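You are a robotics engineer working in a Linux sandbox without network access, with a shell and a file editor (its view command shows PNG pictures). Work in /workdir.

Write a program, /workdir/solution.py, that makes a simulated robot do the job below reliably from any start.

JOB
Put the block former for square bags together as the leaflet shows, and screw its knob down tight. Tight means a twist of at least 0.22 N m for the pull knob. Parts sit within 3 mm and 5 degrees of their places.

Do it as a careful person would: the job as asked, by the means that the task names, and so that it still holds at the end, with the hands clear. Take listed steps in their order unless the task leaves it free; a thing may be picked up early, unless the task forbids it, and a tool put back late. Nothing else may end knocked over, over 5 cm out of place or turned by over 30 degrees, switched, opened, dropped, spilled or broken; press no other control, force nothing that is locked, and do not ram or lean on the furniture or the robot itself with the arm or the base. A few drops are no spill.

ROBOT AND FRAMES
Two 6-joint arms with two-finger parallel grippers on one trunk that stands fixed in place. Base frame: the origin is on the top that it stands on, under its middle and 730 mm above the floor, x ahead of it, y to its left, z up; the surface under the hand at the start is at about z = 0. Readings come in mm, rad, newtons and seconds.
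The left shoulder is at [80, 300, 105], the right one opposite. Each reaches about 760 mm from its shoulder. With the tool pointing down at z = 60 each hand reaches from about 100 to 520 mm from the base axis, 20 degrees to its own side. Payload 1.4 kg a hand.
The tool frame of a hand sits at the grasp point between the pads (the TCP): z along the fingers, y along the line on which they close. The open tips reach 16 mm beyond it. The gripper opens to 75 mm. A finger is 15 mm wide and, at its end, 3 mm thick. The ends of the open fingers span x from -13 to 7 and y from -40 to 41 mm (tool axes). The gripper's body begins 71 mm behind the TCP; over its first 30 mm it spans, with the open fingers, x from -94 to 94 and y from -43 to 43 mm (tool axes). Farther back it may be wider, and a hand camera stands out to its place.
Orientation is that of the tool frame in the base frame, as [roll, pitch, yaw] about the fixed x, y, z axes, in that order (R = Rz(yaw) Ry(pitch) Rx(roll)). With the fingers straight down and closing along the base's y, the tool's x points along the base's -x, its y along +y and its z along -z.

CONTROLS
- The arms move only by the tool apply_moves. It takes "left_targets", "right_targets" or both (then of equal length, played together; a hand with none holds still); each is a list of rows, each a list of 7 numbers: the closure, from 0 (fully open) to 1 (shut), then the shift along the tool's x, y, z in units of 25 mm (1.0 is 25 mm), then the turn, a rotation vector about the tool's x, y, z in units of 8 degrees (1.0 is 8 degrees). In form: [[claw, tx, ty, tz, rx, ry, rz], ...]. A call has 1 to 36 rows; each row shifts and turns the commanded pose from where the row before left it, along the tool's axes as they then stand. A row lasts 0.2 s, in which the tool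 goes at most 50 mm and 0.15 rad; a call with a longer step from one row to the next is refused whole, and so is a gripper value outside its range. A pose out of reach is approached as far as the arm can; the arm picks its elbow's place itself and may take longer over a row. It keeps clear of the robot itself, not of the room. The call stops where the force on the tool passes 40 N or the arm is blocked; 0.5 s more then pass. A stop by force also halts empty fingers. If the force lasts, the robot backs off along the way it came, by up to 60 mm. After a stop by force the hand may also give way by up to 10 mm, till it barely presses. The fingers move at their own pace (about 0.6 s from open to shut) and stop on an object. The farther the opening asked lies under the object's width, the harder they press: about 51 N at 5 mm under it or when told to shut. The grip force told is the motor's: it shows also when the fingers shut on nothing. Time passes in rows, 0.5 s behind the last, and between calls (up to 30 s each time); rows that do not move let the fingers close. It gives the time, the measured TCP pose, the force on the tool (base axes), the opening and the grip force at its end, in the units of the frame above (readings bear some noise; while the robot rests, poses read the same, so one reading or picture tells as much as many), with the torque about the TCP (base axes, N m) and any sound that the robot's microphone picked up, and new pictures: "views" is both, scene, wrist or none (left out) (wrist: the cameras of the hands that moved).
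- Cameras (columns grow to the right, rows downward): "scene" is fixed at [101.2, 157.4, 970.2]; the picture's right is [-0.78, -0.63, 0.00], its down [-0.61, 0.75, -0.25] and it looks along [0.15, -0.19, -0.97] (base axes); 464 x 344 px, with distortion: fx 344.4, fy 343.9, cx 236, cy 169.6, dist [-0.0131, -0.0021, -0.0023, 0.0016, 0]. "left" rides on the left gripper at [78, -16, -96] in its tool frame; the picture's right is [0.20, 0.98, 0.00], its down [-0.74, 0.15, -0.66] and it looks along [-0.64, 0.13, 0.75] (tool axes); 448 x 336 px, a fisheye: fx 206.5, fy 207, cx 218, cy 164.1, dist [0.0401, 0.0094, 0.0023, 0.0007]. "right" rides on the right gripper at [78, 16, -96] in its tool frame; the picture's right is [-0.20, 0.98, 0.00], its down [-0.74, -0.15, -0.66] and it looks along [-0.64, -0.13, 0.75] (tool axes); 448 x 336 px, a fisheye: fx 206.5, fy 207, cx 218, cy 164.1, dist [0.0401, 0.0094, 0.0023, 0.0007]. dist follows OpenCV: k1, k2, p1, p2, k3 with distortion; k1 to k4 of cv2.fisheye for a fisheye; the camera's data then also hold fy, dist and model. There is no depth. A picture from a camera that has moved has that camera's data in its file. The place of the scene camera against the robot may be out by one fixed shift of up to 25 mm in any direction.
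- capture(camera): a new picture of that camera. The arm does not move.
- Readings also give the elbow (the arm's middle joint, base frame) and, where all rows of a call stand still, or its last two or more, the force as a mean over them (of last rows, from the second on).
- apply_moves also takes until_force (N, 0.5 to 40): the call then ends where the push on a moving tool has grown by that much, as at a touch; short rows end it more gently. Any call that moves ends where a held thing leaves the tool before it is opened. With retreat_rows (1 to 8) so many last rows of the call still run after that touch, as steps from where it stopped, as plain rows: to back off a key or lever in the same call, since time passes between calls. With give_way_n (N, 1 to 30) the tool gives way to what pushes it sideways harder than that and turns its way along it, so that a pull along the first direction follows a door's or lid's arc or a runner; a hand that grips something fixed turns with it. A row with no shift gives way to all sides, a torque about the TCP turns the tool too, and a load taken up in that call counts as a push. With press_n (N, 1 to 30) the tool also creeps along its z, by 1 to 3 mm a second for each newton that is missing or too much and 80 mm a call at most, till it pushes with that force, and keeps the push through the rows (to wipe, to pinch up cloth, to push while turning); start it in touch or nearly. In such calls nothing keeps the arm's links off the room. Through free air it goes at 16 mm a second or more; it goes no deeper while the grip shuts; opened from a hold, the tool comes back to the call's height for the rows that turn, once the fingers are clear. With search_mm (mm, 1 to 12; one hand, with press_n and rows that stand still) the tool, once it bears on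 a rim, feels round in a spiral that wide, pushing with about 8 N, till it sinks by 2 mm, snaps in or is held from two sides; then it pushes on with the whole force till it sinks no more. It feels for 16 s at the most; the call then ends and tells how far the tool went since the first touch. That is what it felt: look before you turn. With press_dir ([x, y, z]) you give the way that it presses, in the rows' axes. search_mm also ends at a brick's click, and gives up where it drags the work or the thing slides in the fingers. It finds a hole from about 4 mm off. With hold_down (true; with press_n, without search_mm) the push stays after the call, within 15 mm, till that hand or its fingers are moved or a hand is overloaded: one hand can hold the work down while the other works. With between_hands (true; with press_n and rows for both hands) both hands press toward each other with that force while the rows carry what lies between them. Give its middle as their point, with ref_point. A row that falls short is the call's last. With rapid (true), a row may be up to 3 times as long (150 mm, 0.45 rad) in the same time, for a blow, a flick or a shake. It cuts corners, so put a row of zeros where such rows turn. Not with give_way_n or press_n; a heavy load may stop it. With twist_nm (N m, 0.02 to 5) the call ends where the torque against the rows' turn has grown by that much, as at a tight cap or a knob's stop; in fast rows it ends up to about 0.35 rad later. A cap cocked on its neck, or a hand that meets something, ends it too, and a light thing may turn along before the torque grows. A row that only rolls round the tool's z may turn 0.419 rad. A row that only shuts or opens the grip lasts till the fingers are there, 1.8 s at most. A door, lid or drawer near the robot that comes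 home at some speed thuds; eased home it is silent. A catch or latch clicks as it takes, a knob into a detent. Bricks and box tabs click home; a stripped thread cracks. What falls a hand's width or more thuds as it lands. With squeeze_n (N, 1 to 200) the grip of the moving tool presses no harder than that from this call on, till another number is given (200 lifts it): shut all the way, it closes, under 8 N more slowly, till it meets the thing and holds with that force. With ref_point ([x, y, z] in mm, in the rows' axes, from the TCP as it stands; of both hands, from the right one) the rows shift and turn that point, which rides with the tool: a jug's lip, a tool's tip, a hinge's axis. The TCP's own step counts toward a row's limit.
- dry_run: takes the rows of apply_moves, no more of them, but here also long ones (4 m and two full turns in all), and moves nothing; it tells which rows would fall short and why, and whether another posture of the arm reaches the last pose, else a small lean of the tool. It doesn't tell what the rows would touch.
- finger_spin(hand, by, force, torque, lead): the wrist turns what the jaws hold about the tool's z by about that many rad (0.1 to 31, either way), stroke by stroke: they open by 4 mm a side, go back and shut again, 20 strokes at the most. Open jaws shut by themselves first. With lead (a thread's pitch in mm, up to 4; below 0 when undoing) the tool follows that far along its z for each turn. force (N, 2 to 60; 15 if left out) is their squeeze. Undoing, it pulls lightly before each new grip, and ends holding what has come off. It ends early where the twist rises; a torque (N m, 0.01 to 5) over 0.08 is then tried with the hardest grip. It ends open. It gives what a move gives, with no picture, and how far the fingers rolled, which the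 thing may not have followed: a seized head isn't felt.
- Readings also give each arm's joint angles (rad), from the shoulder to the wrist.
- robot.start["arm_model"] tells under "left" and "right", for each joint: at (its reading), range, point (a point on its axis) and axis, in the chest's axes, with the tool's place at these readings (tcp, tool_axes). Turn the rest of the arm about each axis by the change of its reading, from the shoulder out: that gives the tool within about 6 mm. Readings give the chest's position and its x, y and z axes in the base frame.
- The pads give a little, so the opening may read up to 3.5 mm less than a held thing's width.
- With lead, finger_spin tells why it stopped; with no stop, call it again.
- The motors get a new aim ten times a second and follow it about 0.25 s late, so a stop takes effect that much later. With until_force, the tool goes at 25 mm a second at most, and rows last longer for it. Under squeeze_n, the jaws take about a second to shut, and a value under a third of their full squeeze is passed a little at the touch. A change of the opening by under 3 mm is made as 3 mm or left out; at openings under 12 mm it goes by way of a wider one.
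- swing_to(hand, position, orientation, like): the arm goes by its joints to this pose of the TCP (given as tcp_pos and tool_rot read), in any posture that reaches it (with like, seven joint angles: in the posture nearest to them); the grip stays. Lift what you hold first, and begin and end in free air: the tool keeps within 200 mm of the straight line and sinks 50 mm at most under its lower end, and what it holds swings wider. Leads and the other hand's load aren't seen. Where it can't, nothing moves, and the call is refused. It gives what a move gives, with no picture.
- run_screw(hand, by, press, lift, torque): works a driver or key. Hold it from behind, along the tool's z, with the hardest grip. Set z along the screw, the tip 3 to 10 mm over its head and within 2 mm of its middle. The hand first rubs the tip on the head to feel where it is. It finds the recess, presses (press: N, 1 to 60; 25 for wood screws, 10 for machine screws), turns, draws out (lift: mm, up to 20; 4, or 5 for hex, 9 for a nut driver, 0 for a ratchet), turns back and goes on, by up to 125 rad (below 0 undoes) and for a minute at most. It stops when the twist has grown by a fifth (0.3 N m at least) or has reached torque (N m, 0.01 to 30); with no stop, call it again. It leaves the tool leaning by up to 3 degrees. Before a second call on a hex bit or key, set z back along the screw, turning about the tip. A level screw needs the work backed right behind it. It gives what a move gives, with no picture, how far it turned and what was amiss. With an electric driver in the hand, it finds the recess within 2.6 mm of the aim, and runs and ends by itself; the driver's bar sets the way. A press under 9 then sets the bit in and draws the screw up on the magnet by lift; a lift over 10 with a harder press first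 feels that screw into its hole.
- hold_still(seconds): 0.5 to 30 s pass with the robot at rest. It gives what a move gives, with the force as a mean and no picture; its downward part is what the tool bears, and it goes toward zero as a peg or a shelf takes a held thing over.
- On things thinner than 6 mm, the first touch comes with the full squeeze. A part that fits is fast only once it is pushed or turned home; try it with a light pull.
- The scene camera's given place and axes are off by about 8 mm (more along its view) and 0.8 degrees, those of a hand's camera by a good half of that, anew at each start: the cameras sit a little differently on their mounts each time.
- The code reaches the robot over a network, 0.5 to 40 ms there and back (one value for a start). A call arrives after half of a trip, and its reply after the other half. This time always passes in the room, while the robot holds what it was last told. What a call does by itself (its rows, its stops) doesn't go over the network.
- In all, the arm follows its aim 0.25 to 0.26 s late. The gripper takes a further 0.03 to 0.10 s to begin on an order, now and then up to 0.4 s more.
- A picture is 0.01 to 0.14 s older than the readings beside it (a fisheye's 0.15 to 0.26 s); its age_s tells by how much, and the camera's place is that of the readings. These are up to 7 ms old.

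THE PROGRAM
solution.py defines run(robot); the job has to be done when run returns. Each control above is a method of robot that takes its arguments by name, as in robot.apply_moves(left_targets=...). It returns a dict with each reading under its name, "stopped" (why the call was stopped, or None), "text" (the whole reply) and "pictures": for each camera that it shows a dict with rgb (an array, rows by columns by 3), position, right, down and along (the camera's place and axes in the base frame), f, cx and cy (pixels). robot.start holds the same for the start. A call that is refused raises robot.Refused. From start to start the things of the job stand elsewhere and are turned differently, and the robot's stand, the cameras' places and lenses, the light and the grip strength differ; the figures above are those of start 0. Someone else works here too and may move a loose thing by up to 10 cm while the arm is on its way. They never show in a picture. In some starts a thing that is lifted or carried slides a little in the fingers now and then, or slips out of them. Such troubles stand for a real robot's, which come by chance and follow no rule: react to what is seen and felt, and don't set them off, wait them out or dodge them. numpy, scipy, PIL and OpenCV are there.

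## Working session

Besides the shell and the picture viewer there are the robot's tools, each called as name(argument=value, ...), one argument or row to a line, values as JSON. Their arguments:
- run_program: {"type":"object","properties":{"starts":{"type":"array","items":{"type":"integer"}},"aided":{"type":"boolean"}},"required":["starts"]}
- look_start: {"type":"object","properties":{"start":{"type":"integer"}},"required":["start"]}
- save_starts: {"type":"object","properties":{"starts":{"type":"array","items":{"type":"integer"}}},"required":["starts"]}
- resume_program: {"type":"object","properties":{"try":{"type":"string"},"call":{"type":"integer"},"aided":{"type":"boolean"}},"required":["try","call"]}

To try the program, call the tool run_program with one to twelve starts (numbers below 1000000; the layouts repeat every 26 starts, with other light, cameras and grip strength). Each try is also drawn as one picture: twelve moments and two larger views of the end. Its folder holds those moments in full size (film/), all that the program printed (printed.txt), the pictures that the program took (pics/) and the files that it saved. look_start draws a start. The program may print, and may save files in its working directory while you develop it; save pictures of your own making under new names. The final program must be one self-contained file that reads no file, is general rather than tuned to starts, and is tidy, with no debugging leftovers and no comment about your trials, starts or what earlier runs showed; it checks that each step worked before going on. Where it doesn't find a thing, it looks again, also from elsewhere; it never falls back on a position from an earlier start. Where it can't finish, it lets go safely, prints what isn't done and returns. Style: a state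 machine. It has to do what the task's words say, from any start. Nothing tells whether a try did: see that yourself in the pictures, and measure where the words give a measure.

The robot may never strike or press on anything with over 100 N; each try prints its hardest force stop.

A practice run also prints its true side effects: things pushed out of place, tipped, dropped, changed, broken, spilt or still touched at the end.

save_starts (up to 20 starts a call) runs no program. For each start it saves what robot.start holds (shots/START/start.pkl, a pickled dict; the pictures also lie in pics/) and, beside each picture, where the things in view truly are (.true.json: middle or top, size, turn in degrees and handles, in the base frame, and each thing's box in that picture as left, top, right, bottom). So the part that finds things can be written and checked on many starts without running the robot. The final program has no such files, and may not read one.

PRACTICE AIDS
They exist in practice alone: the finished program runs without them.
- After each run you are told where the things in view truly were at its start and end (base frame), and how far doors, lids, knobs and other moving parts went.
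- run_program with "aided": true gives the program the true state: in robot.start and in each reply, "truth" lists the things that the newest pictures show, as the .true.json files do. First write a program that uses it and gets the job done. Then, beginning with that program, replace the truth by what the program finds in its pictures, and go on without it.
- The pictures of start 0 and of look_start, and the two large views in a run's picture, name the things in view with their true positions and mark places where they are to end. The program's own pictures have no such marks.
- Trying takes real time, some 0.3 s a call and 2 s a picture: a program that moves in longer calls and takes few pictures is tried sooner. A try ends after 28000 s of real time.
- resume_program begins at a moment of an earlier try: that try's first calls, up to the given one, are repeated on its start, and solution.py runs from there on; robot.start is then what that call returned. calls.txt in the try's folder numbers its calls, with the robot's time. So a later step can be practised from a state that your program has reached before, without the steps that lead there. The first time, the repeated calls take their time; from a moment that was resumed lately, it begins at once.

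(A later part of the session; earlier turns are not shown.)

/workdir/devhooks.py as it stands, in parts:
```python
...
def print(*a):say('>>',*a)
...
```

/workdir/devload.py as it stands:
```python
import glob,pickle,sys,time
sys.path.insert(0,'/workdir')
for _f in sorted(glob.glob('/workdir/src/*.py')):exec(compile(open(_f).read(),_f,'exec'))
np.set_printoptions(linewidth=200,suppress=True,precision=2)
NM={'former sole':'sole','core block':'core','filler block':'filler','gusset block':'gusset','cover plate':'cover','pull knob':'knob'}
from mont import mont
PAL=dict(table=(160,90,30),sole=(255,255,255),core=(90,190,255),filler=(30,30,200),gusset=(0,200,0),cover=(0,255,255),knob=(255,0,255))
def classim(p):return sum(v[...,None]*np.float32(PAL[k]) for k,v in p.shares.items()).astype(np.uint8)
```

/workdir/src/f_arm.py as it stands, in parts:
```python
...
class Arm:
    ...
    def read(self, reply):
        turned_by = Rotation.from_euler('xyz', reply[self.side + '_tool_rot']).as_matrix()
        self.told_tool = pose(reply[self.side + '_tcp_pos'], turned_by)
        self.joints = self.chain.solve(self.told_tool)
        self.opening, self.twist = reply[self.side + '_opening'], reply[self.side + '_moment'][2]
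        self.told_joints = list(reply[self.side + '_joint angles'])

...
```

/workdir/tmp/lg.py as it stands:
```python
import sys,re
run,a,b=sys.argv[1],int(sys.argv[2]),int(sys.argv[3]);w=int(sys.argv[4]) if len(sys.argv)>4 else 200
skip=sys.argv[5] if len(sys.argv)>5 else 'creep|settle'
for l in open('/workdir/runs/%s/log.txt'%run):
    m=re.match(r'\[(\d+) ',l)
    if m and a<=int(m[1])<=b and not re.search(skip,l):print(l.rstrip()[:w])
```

View /workdir/tmp/m.jpg

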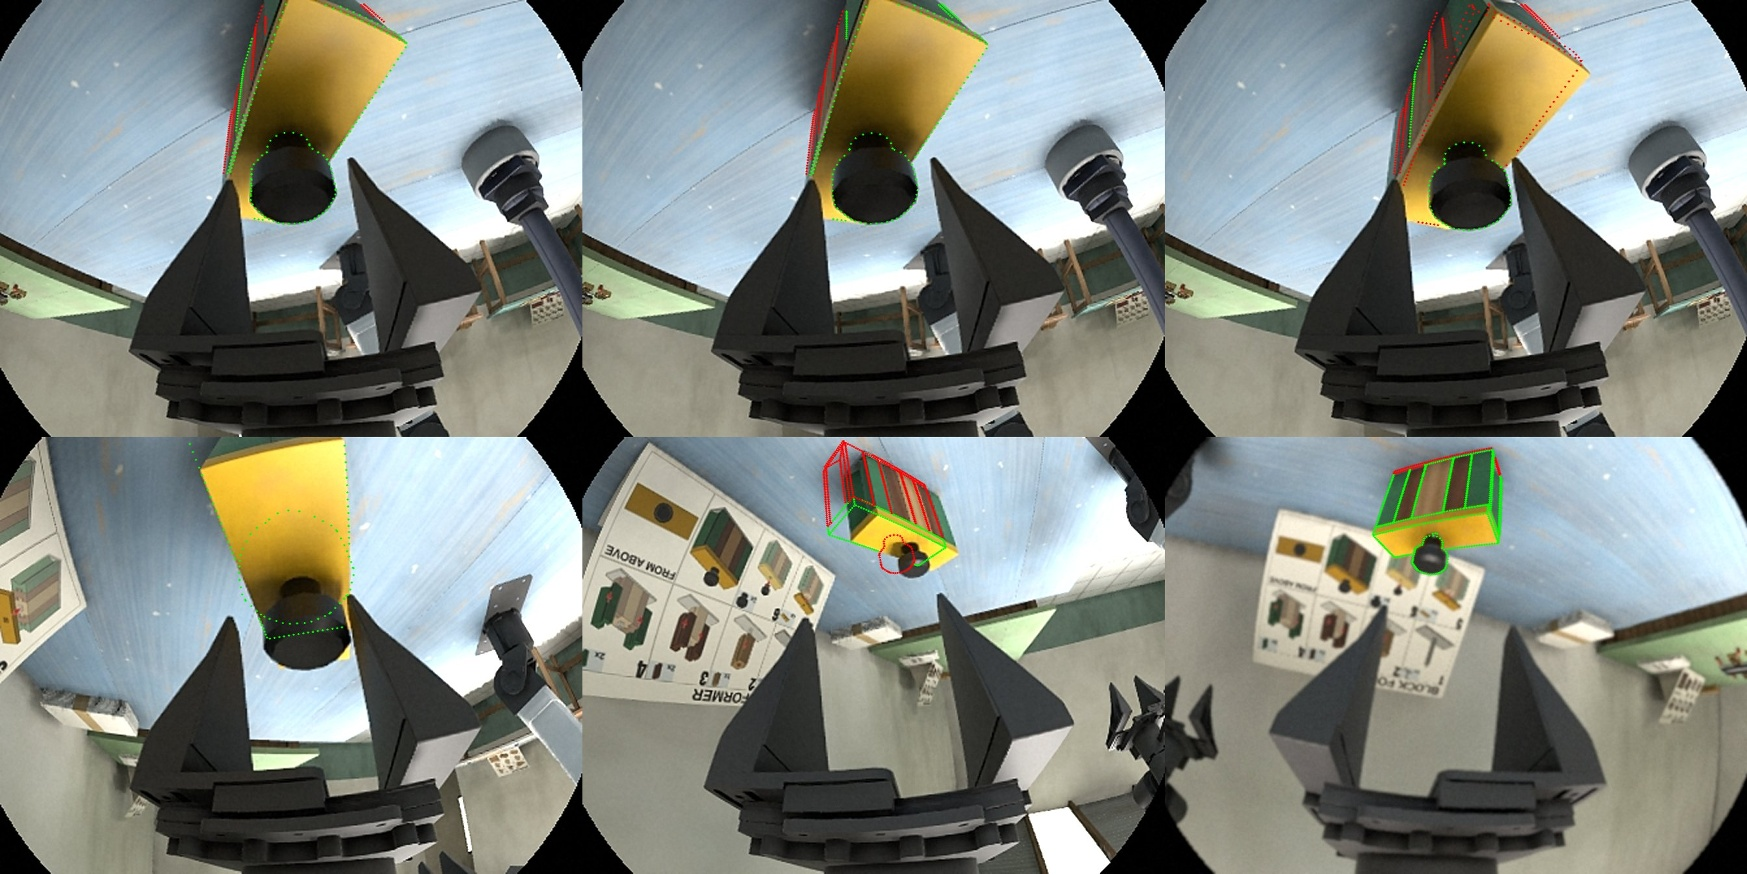

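```bash
cd /workdir; export OMP_NUM_THREADS=1; python3 - <<'EOF'
import pickle,glob
last=None
for n in range(129,175):
    try:d=pickle.load(open('runs/028_start66/look_%03d.pkl'%n,'rb'))
    except:break
    s=[(t['name'][:6],[round(c) for c in t['centre']],t['yaw'],t['tilt']) for t in d['truth'] if t['name'] in('cover plate',)]
    if s!=last:print(n,s,d['camera'][:3,3].round())
    last=s
EOF
python3 tmp/lg.py 028_start66 688 790 120 'settle|creep' | grep -v STATE | sed -e 's/FAIL/F/g' | head -32
for r in runs/028_*; do python3 - $r <<'EOF'
import pickle,glob,sys,re
r=sys.argv[1];L=open(r+'/log.txt').read()
i=L.index('STATE wind');ns=[int(x) for x in re.findall(r'look (\d+) ',L[i:])];out=[]
for n in ns[:18]:
    d=pickle.load(open(r+'/look_%03d.pkl'%n,'rb'));t=[t for t in d['truth'] if t['name']=='cover plate']
    if t:out.append((t[0]['centre'][0],t[0]['centre'][1],t[0]['yaw']))
print(r[-2:],' '.join('%.0f/%.0f'%(((b[0]-a[0])**2+(b[1]-a[1])**2)**.5,(b[2]-a[2]+180)%360-180) for a,b in zip(out,out[1:])))
EOF
done
```

```text
129 [('cover ', [298, -7, 112], 74.0, 0)] [  62. -175.  310.]
154 [('cover ', [161, 95, 25], 70.0, 90)] [129. -25. 191.]
[688 t1395] look 132 l kno= F s0.43 c0.67 u35, cov= F s0.37 c0.67 u2, gus= F s0.13 c-0.25 u8, cor= s0.72 c0.67 
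[688 t1395]   FORGET knob [281. -35. 137.] knob
[690 t1398] look 133 l gus= F s0.30 c0.61 u3, cov= s0.58 c0.65 u0, fil= F s0.56 c0.04 u3, cor= F s0.88 c-0.05 u
[692 t1402] look 134 l cov= F s0.49 c0.76 u1, gus= s0.60 c0.32 u4, fil= F s0.40 c-0.22 u1, cor= s0.73 c0.35 u2, so
[695 t1412]   FIND_FORMER False [0. 0. 0. 0. 0. 0.]
[695 t1412] look 135 r cov= F s0.33 c0.00 u2, gus= F s0.52 c0.67 u2, sol= F s0.15 c-1.24 u1
[697 t1416] look 136 r cov= s0.62 c0.79 u2, fil= F s0.78 c-0.36 u1, cor= F s0.31 c0.05 u1, fil= F s0.75 c-0.29 
[700 t1430] look 137 l cov= F s0.54 c0.65 u1, cor= s0.88 c0.19 u8, sol= F s0.34 c-0.38 u1, fil= F s0.61 c-0.33 
[702 t1438] look 138 l gus= s0.60 c0.61 u1, fil= F s0.35 c-0.21 u1, cov= F s0.40 c0.77 u1, cor= s0.73 c0.67 u0, so
[705 t1448] look 139 r
[707 t1457] look 140 r
[710 t1469] look 141 l gus= s0.55 c0.86 u11, fil= F s0.00 c-2.73 u0, cov= s0.67 c0.88 u2, cor= F s0.00 c-8.75 u0, 
[713 t1477]   FIND_FORMER False [0. 0. 0. 0. 0. 0.]
[713 t1477] look 142 r gus= F s0.34 c0.43 u2
[715 t1483] look 143 r
[718 t1490] look 144 l
[720 t1496]   FIND_FORMER False [0. 0. 0. 0. 0. 0.]
[720 t1496] look 145 l gus= F s0.12 c-0.34 u0
[722 t1502] look 146 l
[724 t1507]   FIND_FORMER True [-24.18   0.1    0.06  -0.02  -0.03  -0.51]
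[724 t1507] look 147 l cov= F s0.46 c0.69 u2, gus= F s0.44 c-0.21 u2, fil= F s0.42 c-0.32 u0, cor= F s0.69 c
[726 t1513] look 148 l cov= s0.90 c0.84 u1, gus= s0.84 c0.97 u1, fil= s0.88 c0.75 u0, cor= s0.83 c0.87 u0, sol= F s0.
[729 t1522] look 149 r
[731 t1529] look 150 r cov= s0.69 c0.60 u2
[734 t1543] look 151 l cov= s0.94 c0.98 u3, cor= s0.89 c0.92 u2, fil= s0.89 c0.87 u2, gus= s0.76 c0.95 u0
[736 t1552] look 152 l gus= s0.64 c0.97 u0, cov= s0.87 c0.88 u1, fil= s0.86 c0.34 u0, cor= s0.82 c0.74 u1, sol= s0.56 c-
[739 t1561] look 153 r
[741 t1569]   FIND_FORMER False [0. 0. 0. 0. 0. 0.]
[741 t1569] look 154 r cov= F s0.07 c-0.99 u0, fil= F s0.17 c-0.99 u4, gus= F s0.22 c-0.98 u9
[744 t1581] look 155 l
[747 t1588]   FIND_FORMER False [0. 0. 0. 0. 0. 0.]
[747 t1588] look 156 r gus= F s0.05 c-0.99 u0
54 0/0 0/-1 0/-1 1/-1 0/0 0/-1 1/-1 0/0 0/0 1/0 0/0 0/0 1/0 0/-1
56 4/-4 0/0 0/0 0/0 1/0 0/-1 1/0 0/0 1/-1 0/0 1/0 0/0 1/0 1/-1 0/-3
57 1/-1 0/0 0/0 1/0 1/-1 0/0 0/0 1/0 1/0 1/0 0/0 0/0 1/-1 1/1 0/0
59 0/0 0/-1 1/0 0/0 1/-1 0/0 0/0 1/0 0/0 1/-1 1/0 1/0 6/-4 3/-3 0/0
60 1/0 0/0 1/0 0/0 0/0 1/0 0/0 1/-1 1/0 0/0 0/0 0/0 0/0 0/0 1/0 0/0 1/0
61 2/-2 0/0 1/-1 0/-1 1/0 0/-1 0/0 1/0 0/0 0/-1 1/0 0/0 5/-3 0/0 0/-1
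62 1/0 1/-2 1/0 2/-2 1/-2 1/-1 0/0 0/0 0/0 1/0 0/0 0/0 0/0 0/-1
63 1/0 1/0 0/0 1/0 0/0 1/-1 0/0 0/0 1/0 0/0 0/0 1/0 6/-6 0/0
65 0/-1 0/0 0/0 1/0 1/-1 0/0 0/0 0/0 1/0 0/0 0/0 0/0 0/0 0/0 1/-1
66 0/0 0/0 1/0 1/0 1/0 0/-1 0/0 1/-1 0/0 0/0 0/0 0/0 1/-1 0/0 8/-7 8/-6 1/-1
68 0/0 1/-1 1/-2 1/0 1/-1 1/-1 1/-1 1/0 0/0 0/-1 1/0 0/0 7/-7 0/0
70 0/-1 1/0 0/0 1/0 1/-1 1/0 0/0 1/0 0/0 0/-1 1/0 1/0 0/0 3/-3 1/0
```

```bash
cd /workdir; export OMP_NUM_THREADS=1; python3 tmp/lg.py 028_start66 64 160 170 'settle|creep|STATE'; python3 tmp/lg.py 028_start63 37 50 170 'settle|creep|STATE'
```

```text
[64 t157] look 17 l cov s0.90 c0.95 u2, gus s0.87 c0.93 u0
[64 t157] >> the left hand takes the sole to its seat
[67 t168] look 18 l sol FAIL s0.47 c0.93 u4, RE kno[527, 211, 17] up[-0.0, -0.0, 1.0] s0.84 c0.79 r292
[67 t168] >> approach: the sole is not seen where it should be
[72 t177] look 19 l
[74 t186] look 20 l sol s0.67 c0.82 u5
[74 t186] >> the left hand takes the sole to its seat
[77 t197] look 21 l sol FAIL s0.44 c0.88 u0
[77 t197] >> approach: the sole is not seen where it should be
[82 t211] look 22 l sol s0.71 c0.81 u2, fil s0.77 c0.78 u2
[82 t211] >> the right hand takes the sole to its seat
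[86 t235] look 23 r sol s0.89 c0.91 u7
[89 t245] look 24 r sol s0.85 c0.88 u0, fil s0.90 c0.80 u4
[97 t254] look 25 r sol* s0.76 c0.85 u0, fil s0.71 c0.78 u3
[99 t259] look 26 r sol* s0.78 c0.86 u0, fil s0.90 c0.92 u10
[107 t269] look 27 r sol= s0.80 c0.91 u1, gus s0.88 c0.99 u2, fil s0.93 c0.91 u1
[107 t269]   MISFIT  | TRUE
[107 t269] >> the left hand takes the core to its seat
[111 t283] look 28 l cor s0.81 c0.87 u4, sol= s0.64 c0.82 u1
[114 t293] look 29 l cor s0.79 c0.85 u2, fil s0.71 c0.83 u1, sol= s0.64 c0.76 u1
[122 t304] look 30 l cor* s0.76 c0.88 u1, fil s0.76 c0.84 u3, sol= s0.69 c0.81 u6
[124 t308]   FIND_FORMER False [0. 0. 0. 0. 0. 0.]
[124 t308] look 31 l cor* s0.77 c0.85 u1, sol= FAIL s0.43 c0.86 u1 est [  0.1 -58.  142.5] yaw 0.0 | true [ -0. -57. 140.] yaw 0 tilt 0
[126 t311]   FIND_FORMER False [0. 0. 0. 0. 0. 0.]
[126 t311] look 32 l cor* s0.73 c0.84 u0, fil s0.86 c0.93 u1, sol= FAIL s0.42 c0.78 u2 est [ -3.3 -60.8 120.7] yaw 0.1 | true [ -2.1 -60.9 118. ] yaw 0 tilt 1
[126 t311] >> bring: the former is not seen where it should be
[130 t319] look 33 l cor* s0.71 c0.84 u0, fil s0.79 c0.91 u4, fil s0.79 c0.94 u1, sol= s0.71 c0.64 u0
[138 t329] look 34 l cor s0.82 c0.85 u0, sol= s0.73 c0.50 u0
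[138 t329]   MISFIT  | TRUE
[138 t329] >> the right hand takes the core to its seat
[142 t348] look 35 r fil s0.95 c0.80 u5, fil s0.94 c0.74 u0, cor s0.93 c0.77 u1
[145 t358] look 36 r fil s0.94 c0.76 u4, fil s0.94 c0.89 u2, cor s0.93 c0.79 u1
[153 t368] look 37 r cor* s0.87 c0.80 u0, fil s0.96 c0.87 u4
[155 t372] look 38 r cor* s0.87 c0.79 u0, sol= s0.88 c0.96 u1 est [  1.1 -63.4 137.1] yaw -0.0 | true [ -0.1 -63.  135. ] yaw 0 tilt 1
[157 t375] look 39 r cor* s0.86 c0.74 u0, fil s0.97 c0.53 u3, sol= s0.83 c0.98 u5 est [  1.7 -61.8 118.9] yaw 0.3 | true [ -0. -62. 117.] yaw 0 tilt 2
[37 t92] look 11 r
[37 t92] >> the left hand takes the sole to its seat
[40 t103] look 12 l sol FAIL s0.50 c0.96 u6, gus s0.77 c0.95 u8, cor s0.86 c0.90 u1
[40 t103] >> approach: the sole is not seen where it should be
[45 t112] look 13 l sol FAIL s0.50 c0.96 u4, gus s0.74 c0.95 u1
[47 t125] look 14 l sol s0.60 c0.97 u4
[47 t125] >> the left hand takes the sole to its seat
[50 t138] look 15 l sol s0.59 c0.97 u2, gus s0.76 c0.95 u1, cor s0.81 c0.89 u1, NEW sol[615, 638, 15] up[0.0, -1.0, -0.2] s0.67 c0.90 r722
```

```bash
cd /workdir; wc -l src/*.py; ls runs | tail -20; cat solution.py | head -20
```

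```text
    91 src/a_geometry.py
   257 src/b_shapes.py
    97 src/c_kinematics.py
   227 src/d_vision.py
    39 src/e_belief.py
   242 src/f_arm.py
   467 src/g_scene.py
   103 src/h_room.py
   251 src/i_planner.py
   549 src/j_job.py
  2323 total
025_start49
025_start50
025_start51
025_start52
025_start53
026_start55
026_start58
027_start0
028_start54
028_start56
028_start57
028_start59
028_start60
028_start61
028_start62
028_start63
028_start65
028_start66
028_start68
028_start70
exec(open('/workdir/devload.py').read())
exec(open('/workdir/devhooks.py').read())
exec(open('/workdir/tmp/exp.py').read())
```

```bash
cd /workdir; cat src/a_geometry.py src/b_shapes.py
```

```text
import collections
import functools
import itertools

import cv2
import numpy as np
from scipy.sparse.csgraph import dijkstra
from scipy.spatial import ConvexHull
from scipy.spatial.distance import cdist
from scipy.spatial.transform import Rotation

# ----------------------------------------------------------------------------
# Rigid poses, as 4 x 4 matrices in mm
# ----------------------------------------------------------------------------
DEG = np.pi / 180
UP = np.array([0.0, 0.0, 1.0])


def rotation(vector):
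    angle = np.sqrt(vector[0] ** 2 + vector[1] ** 2 + vector[2] ** 2)
    if angle < 1e-12:
        return np.eye(3)
    x, y, z = np.asarray(vector) / angle
    cross = np.array([[0, -z, y], [z, 0, -x], [-y, x, 0]])
    return np.eye(3) + np.sin(angle) * cross + (1 - np.cos(angle)) * cross @ cross


def rotation_vector(matrix):
    axis = 0.5 * np.array([matrix[2, 1] - matrix[1, 2], matrix[0, 2] - matrix[2, 0],
                           matrix[1, 0] - matrix[0, 1]])
    sine, cosine = np.sqrt(axis @ axis), 0.5 * (np.trace(matrix) - 1)
    if cosine < -0.99:
        return Rotation.from_matrix(matrix).as_rotvec()
    return axis if sine < 1e-9 else axis * np.arctan2(sine, cosine) / sine


def pose(position=(0, 0, 0), matrix=None):
    result = np.eye(4)
    result[:3, 3] = position
    if matrix is not None:
        result[:3, :3] = matrix
    return result


def shift(x=0.0, y=0.0, z=0.0):
    return pose((x, y, z))


def turn(x=0.0, y=0.0, z=0.0):
    return pose(matrix=rotation((x, y, z)))


def upright(x, y, yaw, z=0.0):
    return pose((x, y, z), rotation((0, 0, yaw)))


def inverse(frame):
    return pose(-frame[:3, :3].T @ frame[:3, 3], frame[:3, :3].T)


def carry(frame, points):
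    """Points taken into a frame, or one point into each of several frames."""
    return np.asarray(points) @ frame[..., :3, :3].swapaxes(-1, -2) + frame[..., :3, 3]


def nudge(step):
    """The pose of a small step: three shifts, then a rotation vector."""
    return pose(step[:3], rotation(step[3:]))


def step_between(first, second):
    """The step, in the axes of the first pose, that leads to the second."""
    relative = inverse(first) @ second
    return np.r_[relative[:3, 3], rotation_vector(relative[:3, :3])]


def yaw_of(frame):
    return np.arctan2(frame[1, 0], frame[0, 0])


def wrap(angle, period=2 * np.pi):
    return (angle + period / 2) % period - period / 2


def length(vector):
    return float(np.linalg.norm(vector))


def spun(frame, centre, angle, axis=UP):
    """The pose after a turn about an axis through a point."""
    return pose(centre) @ pose(matrix=rotation(angle * axis)) @ pose(-centre) @ frame
# ----------------------------------------------------------------------------
# Shapes: convex pieces to hide things behind, and edges to match in pictures
# ----------------------------------------------------------------------------
def box(low, high):
    """The six planes (outward normal, offset) that bound a box."""
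    return np.c_[np.vstack([np.eye(3), -np.eye(3)]), np.r_[-np.asarray(high), low]]


class Shape:
    def __init__(self, pieces, edges=(), spacing=3.0, outline_only=False, boxy=True):
        self.outline_only = outline_only
        self.corners = [np.asarray(piece, float) for piece in pieces]
        self.planes = [np.unique(ConvexHull(c).equations.round(5), axis=0) for c in self.corners]
        every = np.vstack(self.corners)
        self.low, self.high = every.min(0), every.max(0)
        self.boxes = [box(piece.min(0), piece.max(0)) for piece in ([every] if boxy else self.corners)]
        hull = every[ConvexHull(every).vertices]
        self.skeleton = np.unique(((hull[:, None] + hull[None]) / 2).reshape(-1, 3), axis=0) if len(hull) < 30 else hull
        self.centre = (self.low + self.high) / 2
        self.radius = length(self.high - self.low) / 2
        self.edges = np.asarray(edges, float).reshape(-1, 2, 3)
        points, along, owner = [], [], []
        for index, (start, end) in enumerate(self.edges):
            size = length(end - start)
            count = max(1, round(size / spacing))
            for fraction in (np.arange(count) + 0.5) / count:
                points.append(start + fraction * (end - start))
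                along.append((end - start) / size)
                owner.append(index)
        self.points, self.along, self.owner = np.array(points), np.array(along), np.array(owner)

    def entry(self, eye, rays, grow=0.0):
        """Where each ray from the eye enters the shape, in ray lengths (inf: never)."""
        nearest = np.full(len(rays), np.inf)
        for planes in self.planes:
            gap = planes[:, :3] @ eye + planes[:, 3] - grow
            rate = (planes[:, :3] / -(gap[:, None] + 1e-9)) @ rays.T
            facing = gap > 0
            enter = rate[facing].min(0, initial=1e9)
            hit = (enter > 0) & (enter > rate[~facing].max(0, initial=0))
            nearest[hit] = np.minimum(nearest[hit], 1 / enter[hit])
        return nearest


def at_height(outline, z):
    return [(x, y, z) for x, y in outline]


def prism(outline, bottom, top):
    return at_height(outline, bottom) + at_height(outline, top)


def loop(points, closed=True):
    return list(zip(points, points[1:] + points[:1] if closed else points[1:]))


def risers(outline, bottom, top):
    return list(zip(at_height(outline, bottom), at_height(outline, top)))


def rectangle(x0, x1, y0, y1):
    return [(x0, y0), (x1, y0), (x1, y1), (x0, y1)]


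def square(half):
    return rectangle(-half, half, -half, half)


def circle(radius, sides=16):
    return [(radius * np.cos(a), radius * np.sin(a)) for a in np.arange(sides) * 2 * np.pi / sides]


def mirrored(outline):
    return [(x, -y) for x, y in outline]


def prism_edges(outline, bottom, top):
    return loop(at_height(outline, bottom)) + loop(at_height(outline, top)) + risers(outline, bottom, top)


def pierced_slab(half_x, half_y, half_hole, bottom, top):
    """The pieces of a slab with a square hole through its middle."""
    return [prism(outline, bottom, top) for outline in (
        rectangle(-half_x, -half_hole, -half_y, half_y), rectangle(half_hole, half_x, -half_y, half_y),
        rectangle(-half_x, half_x, -half_y, -half_hole), rectangle(-half_x, half_x, half_hole, half_y))]


def turned(profile, sides):
    """Pieces and edges of a many-sided body, from (radius, height) pairs."""
    rings = [at_height(circle(radius, sides), z) for radius, z in profile]
    edges = [edge for ring in rings for edge in loop(ring)]
    return [sum(rings, [])], edges + [edge for low, high in zip(rings, rings[1:]) for edge in zip(low, high)]


# ----------------------------------------------------------------------------
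# The parts of the block former: z up from the foot, x along the row of blocks
# ----------------------------------------------------------------------------
BLOCK_HEIGHT, HALF_WIDTH, HALF_LENGTH = 100.0, 25.0, 69.6
PLATE_HEIGHT, COVER_HEIGHT, STUD_TOP = 6.0, 12.0, 125.0


def tongue(face, side):
    """The piece and the edges of a dovetail tongue with tapered ends."""
    def outline(neck, wide, depth):
        return [(face, -neck), (face + side * depth, -wide), (face + side * depth, wide), (face, neck)]
    full, end = outline(7.0, 10.6, 8.0), outline(5.1, 8.6, 6.1)
    rings = [at_height(end, 0), at_height(full, 6), at_height(full, BLOCK_HEIGHT - 6), at_height(end, BLOCK_HEIGHT)]
    edges = [edge for ring in rings for edge in loop(ring, False)]
    return sum(rings, []), edges + [edge for low, high in zip(rings, rings[1:]) for edge in zip(low, high)]


def cheeks(face):
    """Half the outline of a grooved face, from its corner inward, and the pieces beside the groove."""
    half = [(face, HALF_WIDTH), (face, 7.8), (face + 8.5, 11.3)]
    cheek = half + [(face + 8.5, HALF_WIDTH)]
    return half, [prism(outline, 0, BLOCK_HEIGHT) for outline in (cheek, mirrored(cheek))]


def core_shape():
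    (front, front_edges), (back, back_edges) = tongue(19, 1), tongue(-19, -1)
    edges = front_edges + back_edges + risers(rectangle(-19, 19, -HALF_WIDTH, HALF_WIDTH), 0, BLOCK_HEIGHT)
    side = [(19, 5.1), (19, HALF_WIDTH), (-19, HALF_WIDTH), (-19, 5.1)]
    for z in (0, BLOCK_HEIGHT):
        edges += loop(at_height(side, z), False) + loop(at_height(mirrored(side), z), False)
        edges += loop(at_height(square(6.6), z))
    return Shape(pierced_slab(19, HALF_WIDTH, 6.6, 0, BLOCK_HEIGHT) + [front, back], edges)


def filler_shape():
    (nose, edges), (groove, pieces) = tongue(8, 1), cheeks(-16)
    half = [(8, 5.1), (8, HALF_WIDTH)] + groove
    for z in (0, BLOCK_HEIGHT):
        edges += loop(at_height(half + mirrored(half)[::-1], z), False)
    edges += risers(half[1:] + mirrored(half[1:]), 0, BLOCK_HEIGHT)
    return Shape(pieces + [nose, prism(rectangle(-7.5, 8, -HALF_WIDTH, HALF_WIDTH), 0, BLOCK_HEIGHT)], edges)


def gusset_shape():
    groove, pieces = cheeks(-13)
    half = [(13, 19), (13, HALF_WIDTH)] + groove
    wing = [(-4.5, 0), (4, 0), (13, 19), (13, HALF_WIDTH), (-4.5, HALF_WIDTH)]
    pieces += [prism(outline, 0, BLOCK_HEIGHT) for outline in (wing, mirrored(wing))]
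    return Shape(pieces, prism_edges([(4, 0)] + half + mirrored(half)[::-1], 0, BLOCK_HEIGHT))


def cover_shape():
    edges = prism_edges(rectangle(-HALF_LENGTH, HALF_LENGTH, -HALF_WIDTH, HALF_WIDTH), 0, COVER_HEIGHT)
    edges += loop(at_height(square(6.7), 0)) + loop(at_height(square(6.7), COVER_HEIGHT))
    return Shape(pierced_slab(HALF_LENGTH, HALF_WIDTH, 6.7, 0, COVER_HEIGHT), edges)


def sole_shape():
    plate = rectangle(-HALF_LENGTH, HALF_LENGTH, -HALF_WIDTH, HALF_WIDTH)
    tip = at_height(square(3.8), 115.7)
    pieces = [prism(plate, 0, PLATE_HEIGHT), prism(square(6), PLATE_HEIGHT, 112.7) + tip,
              prism(circle(4, 8), 115.7, STUD_TOP)]
    return Shape(pieces, prism_edges(plate, 0, PLATE_HEIGHT) + prism_edges(square(6), PLATE_HEIGHT, 112.7), boxy=False)


def knob_shape():
    neck, neck_edges = turned([(11, 0), (11, 13)], 16)
    head, head_edges = turned([(11, 13), (19, 18), (19, 30.5), (15.3, 35)], 12)
    return Shape(neck + head, neck_edges + head_edges, outline_only=True)


# ----------------------------------------------------------------------------
# The hand, in the tool frame
# ----------------------------------------------------------------------------
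FULL_OPENING = 75.0
FINGER_FRONT = [(5.8, 2.8, 15.7), (6.2, 5.1, 1.5), (7.1, 7.1, -13.5), (8.3, 14.2, -33.5), (9, 24, -56), (9, 24, -65)]
FINGER_BACK = [(-5.8, 0.7, 16.4), (-19.1, 0.7, 1.2), (-29, 0.7, -13.5), (-41, 0.7, -33.5), (-60, 0.7, -56),
               (-88, 0.7, -65)]


@functools.lru_cache(maxsize=None)
def hand_shape(opening):
    """The fingers and their carriage; the edges are the outline of the fingers' ends."""
    pieces, edges = [prism(rectangle(-94, 10, -52, 52), -92, -65)], []
    for side in (1, -1):
        front, back = [[(x, side * (y + opening / 2), z) for x, y, z in line] for line in (FINGER_FRONT, FINGER_BACK)]
        inner = [(x - 1.2, b[1], z + 0.7) for (x, _, z), b in zip(front, back)]
        pieces += [front[a:b] + back[a:b] + inner[a:b] for a, b in ((0, 2), (1, 3), (2, 4), (3, 6))]
        edges += loop(front[3::-1] + inner[:1] + back[:3], False)
    return Shape(pieces, edges, spacing=2.0)


SHAPES = {'sole': sole_shape(), 'core': core_shape(), 'filler': filler_shape(), 'gusset': gusset_shape(),
          'cover': cover_shape(), 'knob': knob_shape()}
SYMMETRY = {'sole': np.pi, 'core': np.pi, 'filler': 2 * np.pi, 'gusset': 2 * np.pi, 'cover': np.pi, 'knob': np.pi / 6}


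# The directions in a part that point down when it stands, or lies fallen, on the table
UNDERSIDES = {'sole': [-UP, (0, 0.985, 0.174)], 'core': [-UP, (0, 1, 0), (1, 0, 0), (0.874, 0.486, 0)],
              'filler': [-UP, (0, 1, 0), (1, 0, 0), (-1, 0, 0)], 'gusset': [-UP, (0, 1, 0), (1, 0, 0), (-1, 0, 0)],
              'cover': [-UP], 'knob': [-UP, UP, (0.966, 0.259, 0), (0.884, 0.237, -0.403)]}


@functools.lru_cache(maxsize=None)
def alike(kind):
    """The turns of a part that leave it as it is; the blocks and the cover are the same either way up."""
    turns = [turn(z=yaw) for yaw in np.arange(0, 6.28, SYMMETRY[kind])]
    flips = [spun(each, SHAPES[kind].centre, np.pi, np.eye(3)[0]) for each in turns if kind not in ('sole', 'knob')]
    return np.array(turns + flips)


def laid(kind, frame, underside):
    """A pose, tipped about the part's middle and lowered until that side rests on the table."""
    shape, down = SHAPES[kind], frame[:3, :3] @ underside
    axis = np.cross(down, -UP) + (1e-9, 0, 0)
    frame = spun(frame, carry(frame, shape.centre), np.arctan2(length(axis), -down[2]), axis / length(axis))
    return shift(z=-carry(frame, np.vstack(shape.corners))[:, 2].min()) @ frame


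def at_rest(kind, frame):
    """The nearest pose in which a part can rest on the table."""
    undersides = np.vstack([alike(kind)[:, :3, :3] @ underside for underside in UNDERSIDES[kind]])
    return laid(kind, frame, undersides[(undersides @ frame[2, :3]).argmin()])


@functools.lru_cache(maxsize=None)
def resting_poses(kind, spacing):
    """For each way to rest, standing first: the poses round the origin, so many degrees apart."""
    result = []
    for underside in UNDERSIDES[kind]:
        frame = laid(kind, pose(-SHAPES[kind].centre), underside)
        repeats = np.sum(alike(kind)[:, :3, :3] @ underside @ underside > 0.99)
        result.append(np.array([turn(z=yaw * DEG) @ frame for yaw in np.arange(0, 360 / repeats, spacing)]))
    return result


def is_standing(kind, frame):
    return (frame @ alike(kind))[:, 2, 2].max() > 0.95


def most_like(kind, frame, model):
    """Of the poses that a part's symmetry makes equal, the one turned most like the model."""
    return max(frame @ alike(kind), key=lambda option: (option[:3, :3] * model[:3, :3]).sum())


# The leaflet is a tent whose printed face looks toward its -y
LEAFLET_FRONT, LEAFLET_RIDGE, LEAFLET_HALF = np.array([0, -96.0, 0]), np.array([0, 38.0, 265]), 210.0
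LEAFLET_YELLOW = [(-149, 89), (-49, 73), (51, 111), (150, 69)]
LEAFLET = Shape([[np.add(point, (x, 0, 0)) for x in (-LEAFLET_HALF, LEAFLET_HALF)
                  for point in (LEAFLET_FRONT, LEAFLET_RIDGE, -LEAFLET_FRONT)]])

# Where each part belongs on the sole, in the leaflet's order: the seat that it fits onto, how far
# it slides from first touch to its seat, and its play there (mm along, across and up; degrees)
Seat = collections.namedtuple('Seat', 'kind place anchor slide play')
SEATS = {
    'sole': Seat('sole', np.eye(4), None, 0.0, None),
    'core': Seat('core', shift(z=PLATE_HEIGHT), 'sole', STUD_TOP - PLATE_HEIGHT, (0.5, 0.5, 0.2, 2.5)),
    'first filler': Seat('filler', upright(35.5, 0, 0, PLATE_HEIGHT), 'core', BLOCK_HEIGHT, (0.6, 0.6, 0.2, 1.5)),
    'second filler': Seat('filler', upright(-35.5, 0, np.pi, PLATE_HEIGHT), 'core', BLOCK_HEIGHT, (0.6, 0.6, 0.2, 1.5)),
    'first gusset': Seat('gusset', upright(57, 0, 0, PLATE_HEIGHT), 'first filler', BLOCK_HEIGHT, (0.6, 0.6, 0.2, 1.5)),
    'second gusset': Seat('gusset', upright(-57, 0, np.pi, PLATE_HEIGHT), 'second filler', BLOCK_HEIGHT, (0.6, 0.6, 0.2, 1.5)),
    'cover': Seat('cover', shift(z=PLATE_HEIGHT + BLOCK_HEIGHT), 'core', 19.0, (0.7, 0.7, 0.2, 2.5)),
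    'knob': Seat('knob', shift(z=PLATE_HEIGHT + BLOCK_HEIGHT + COVER_HEIGHT), 'cover', 7.0, (0.7, 0.7, 3.0, 10.0))}
```

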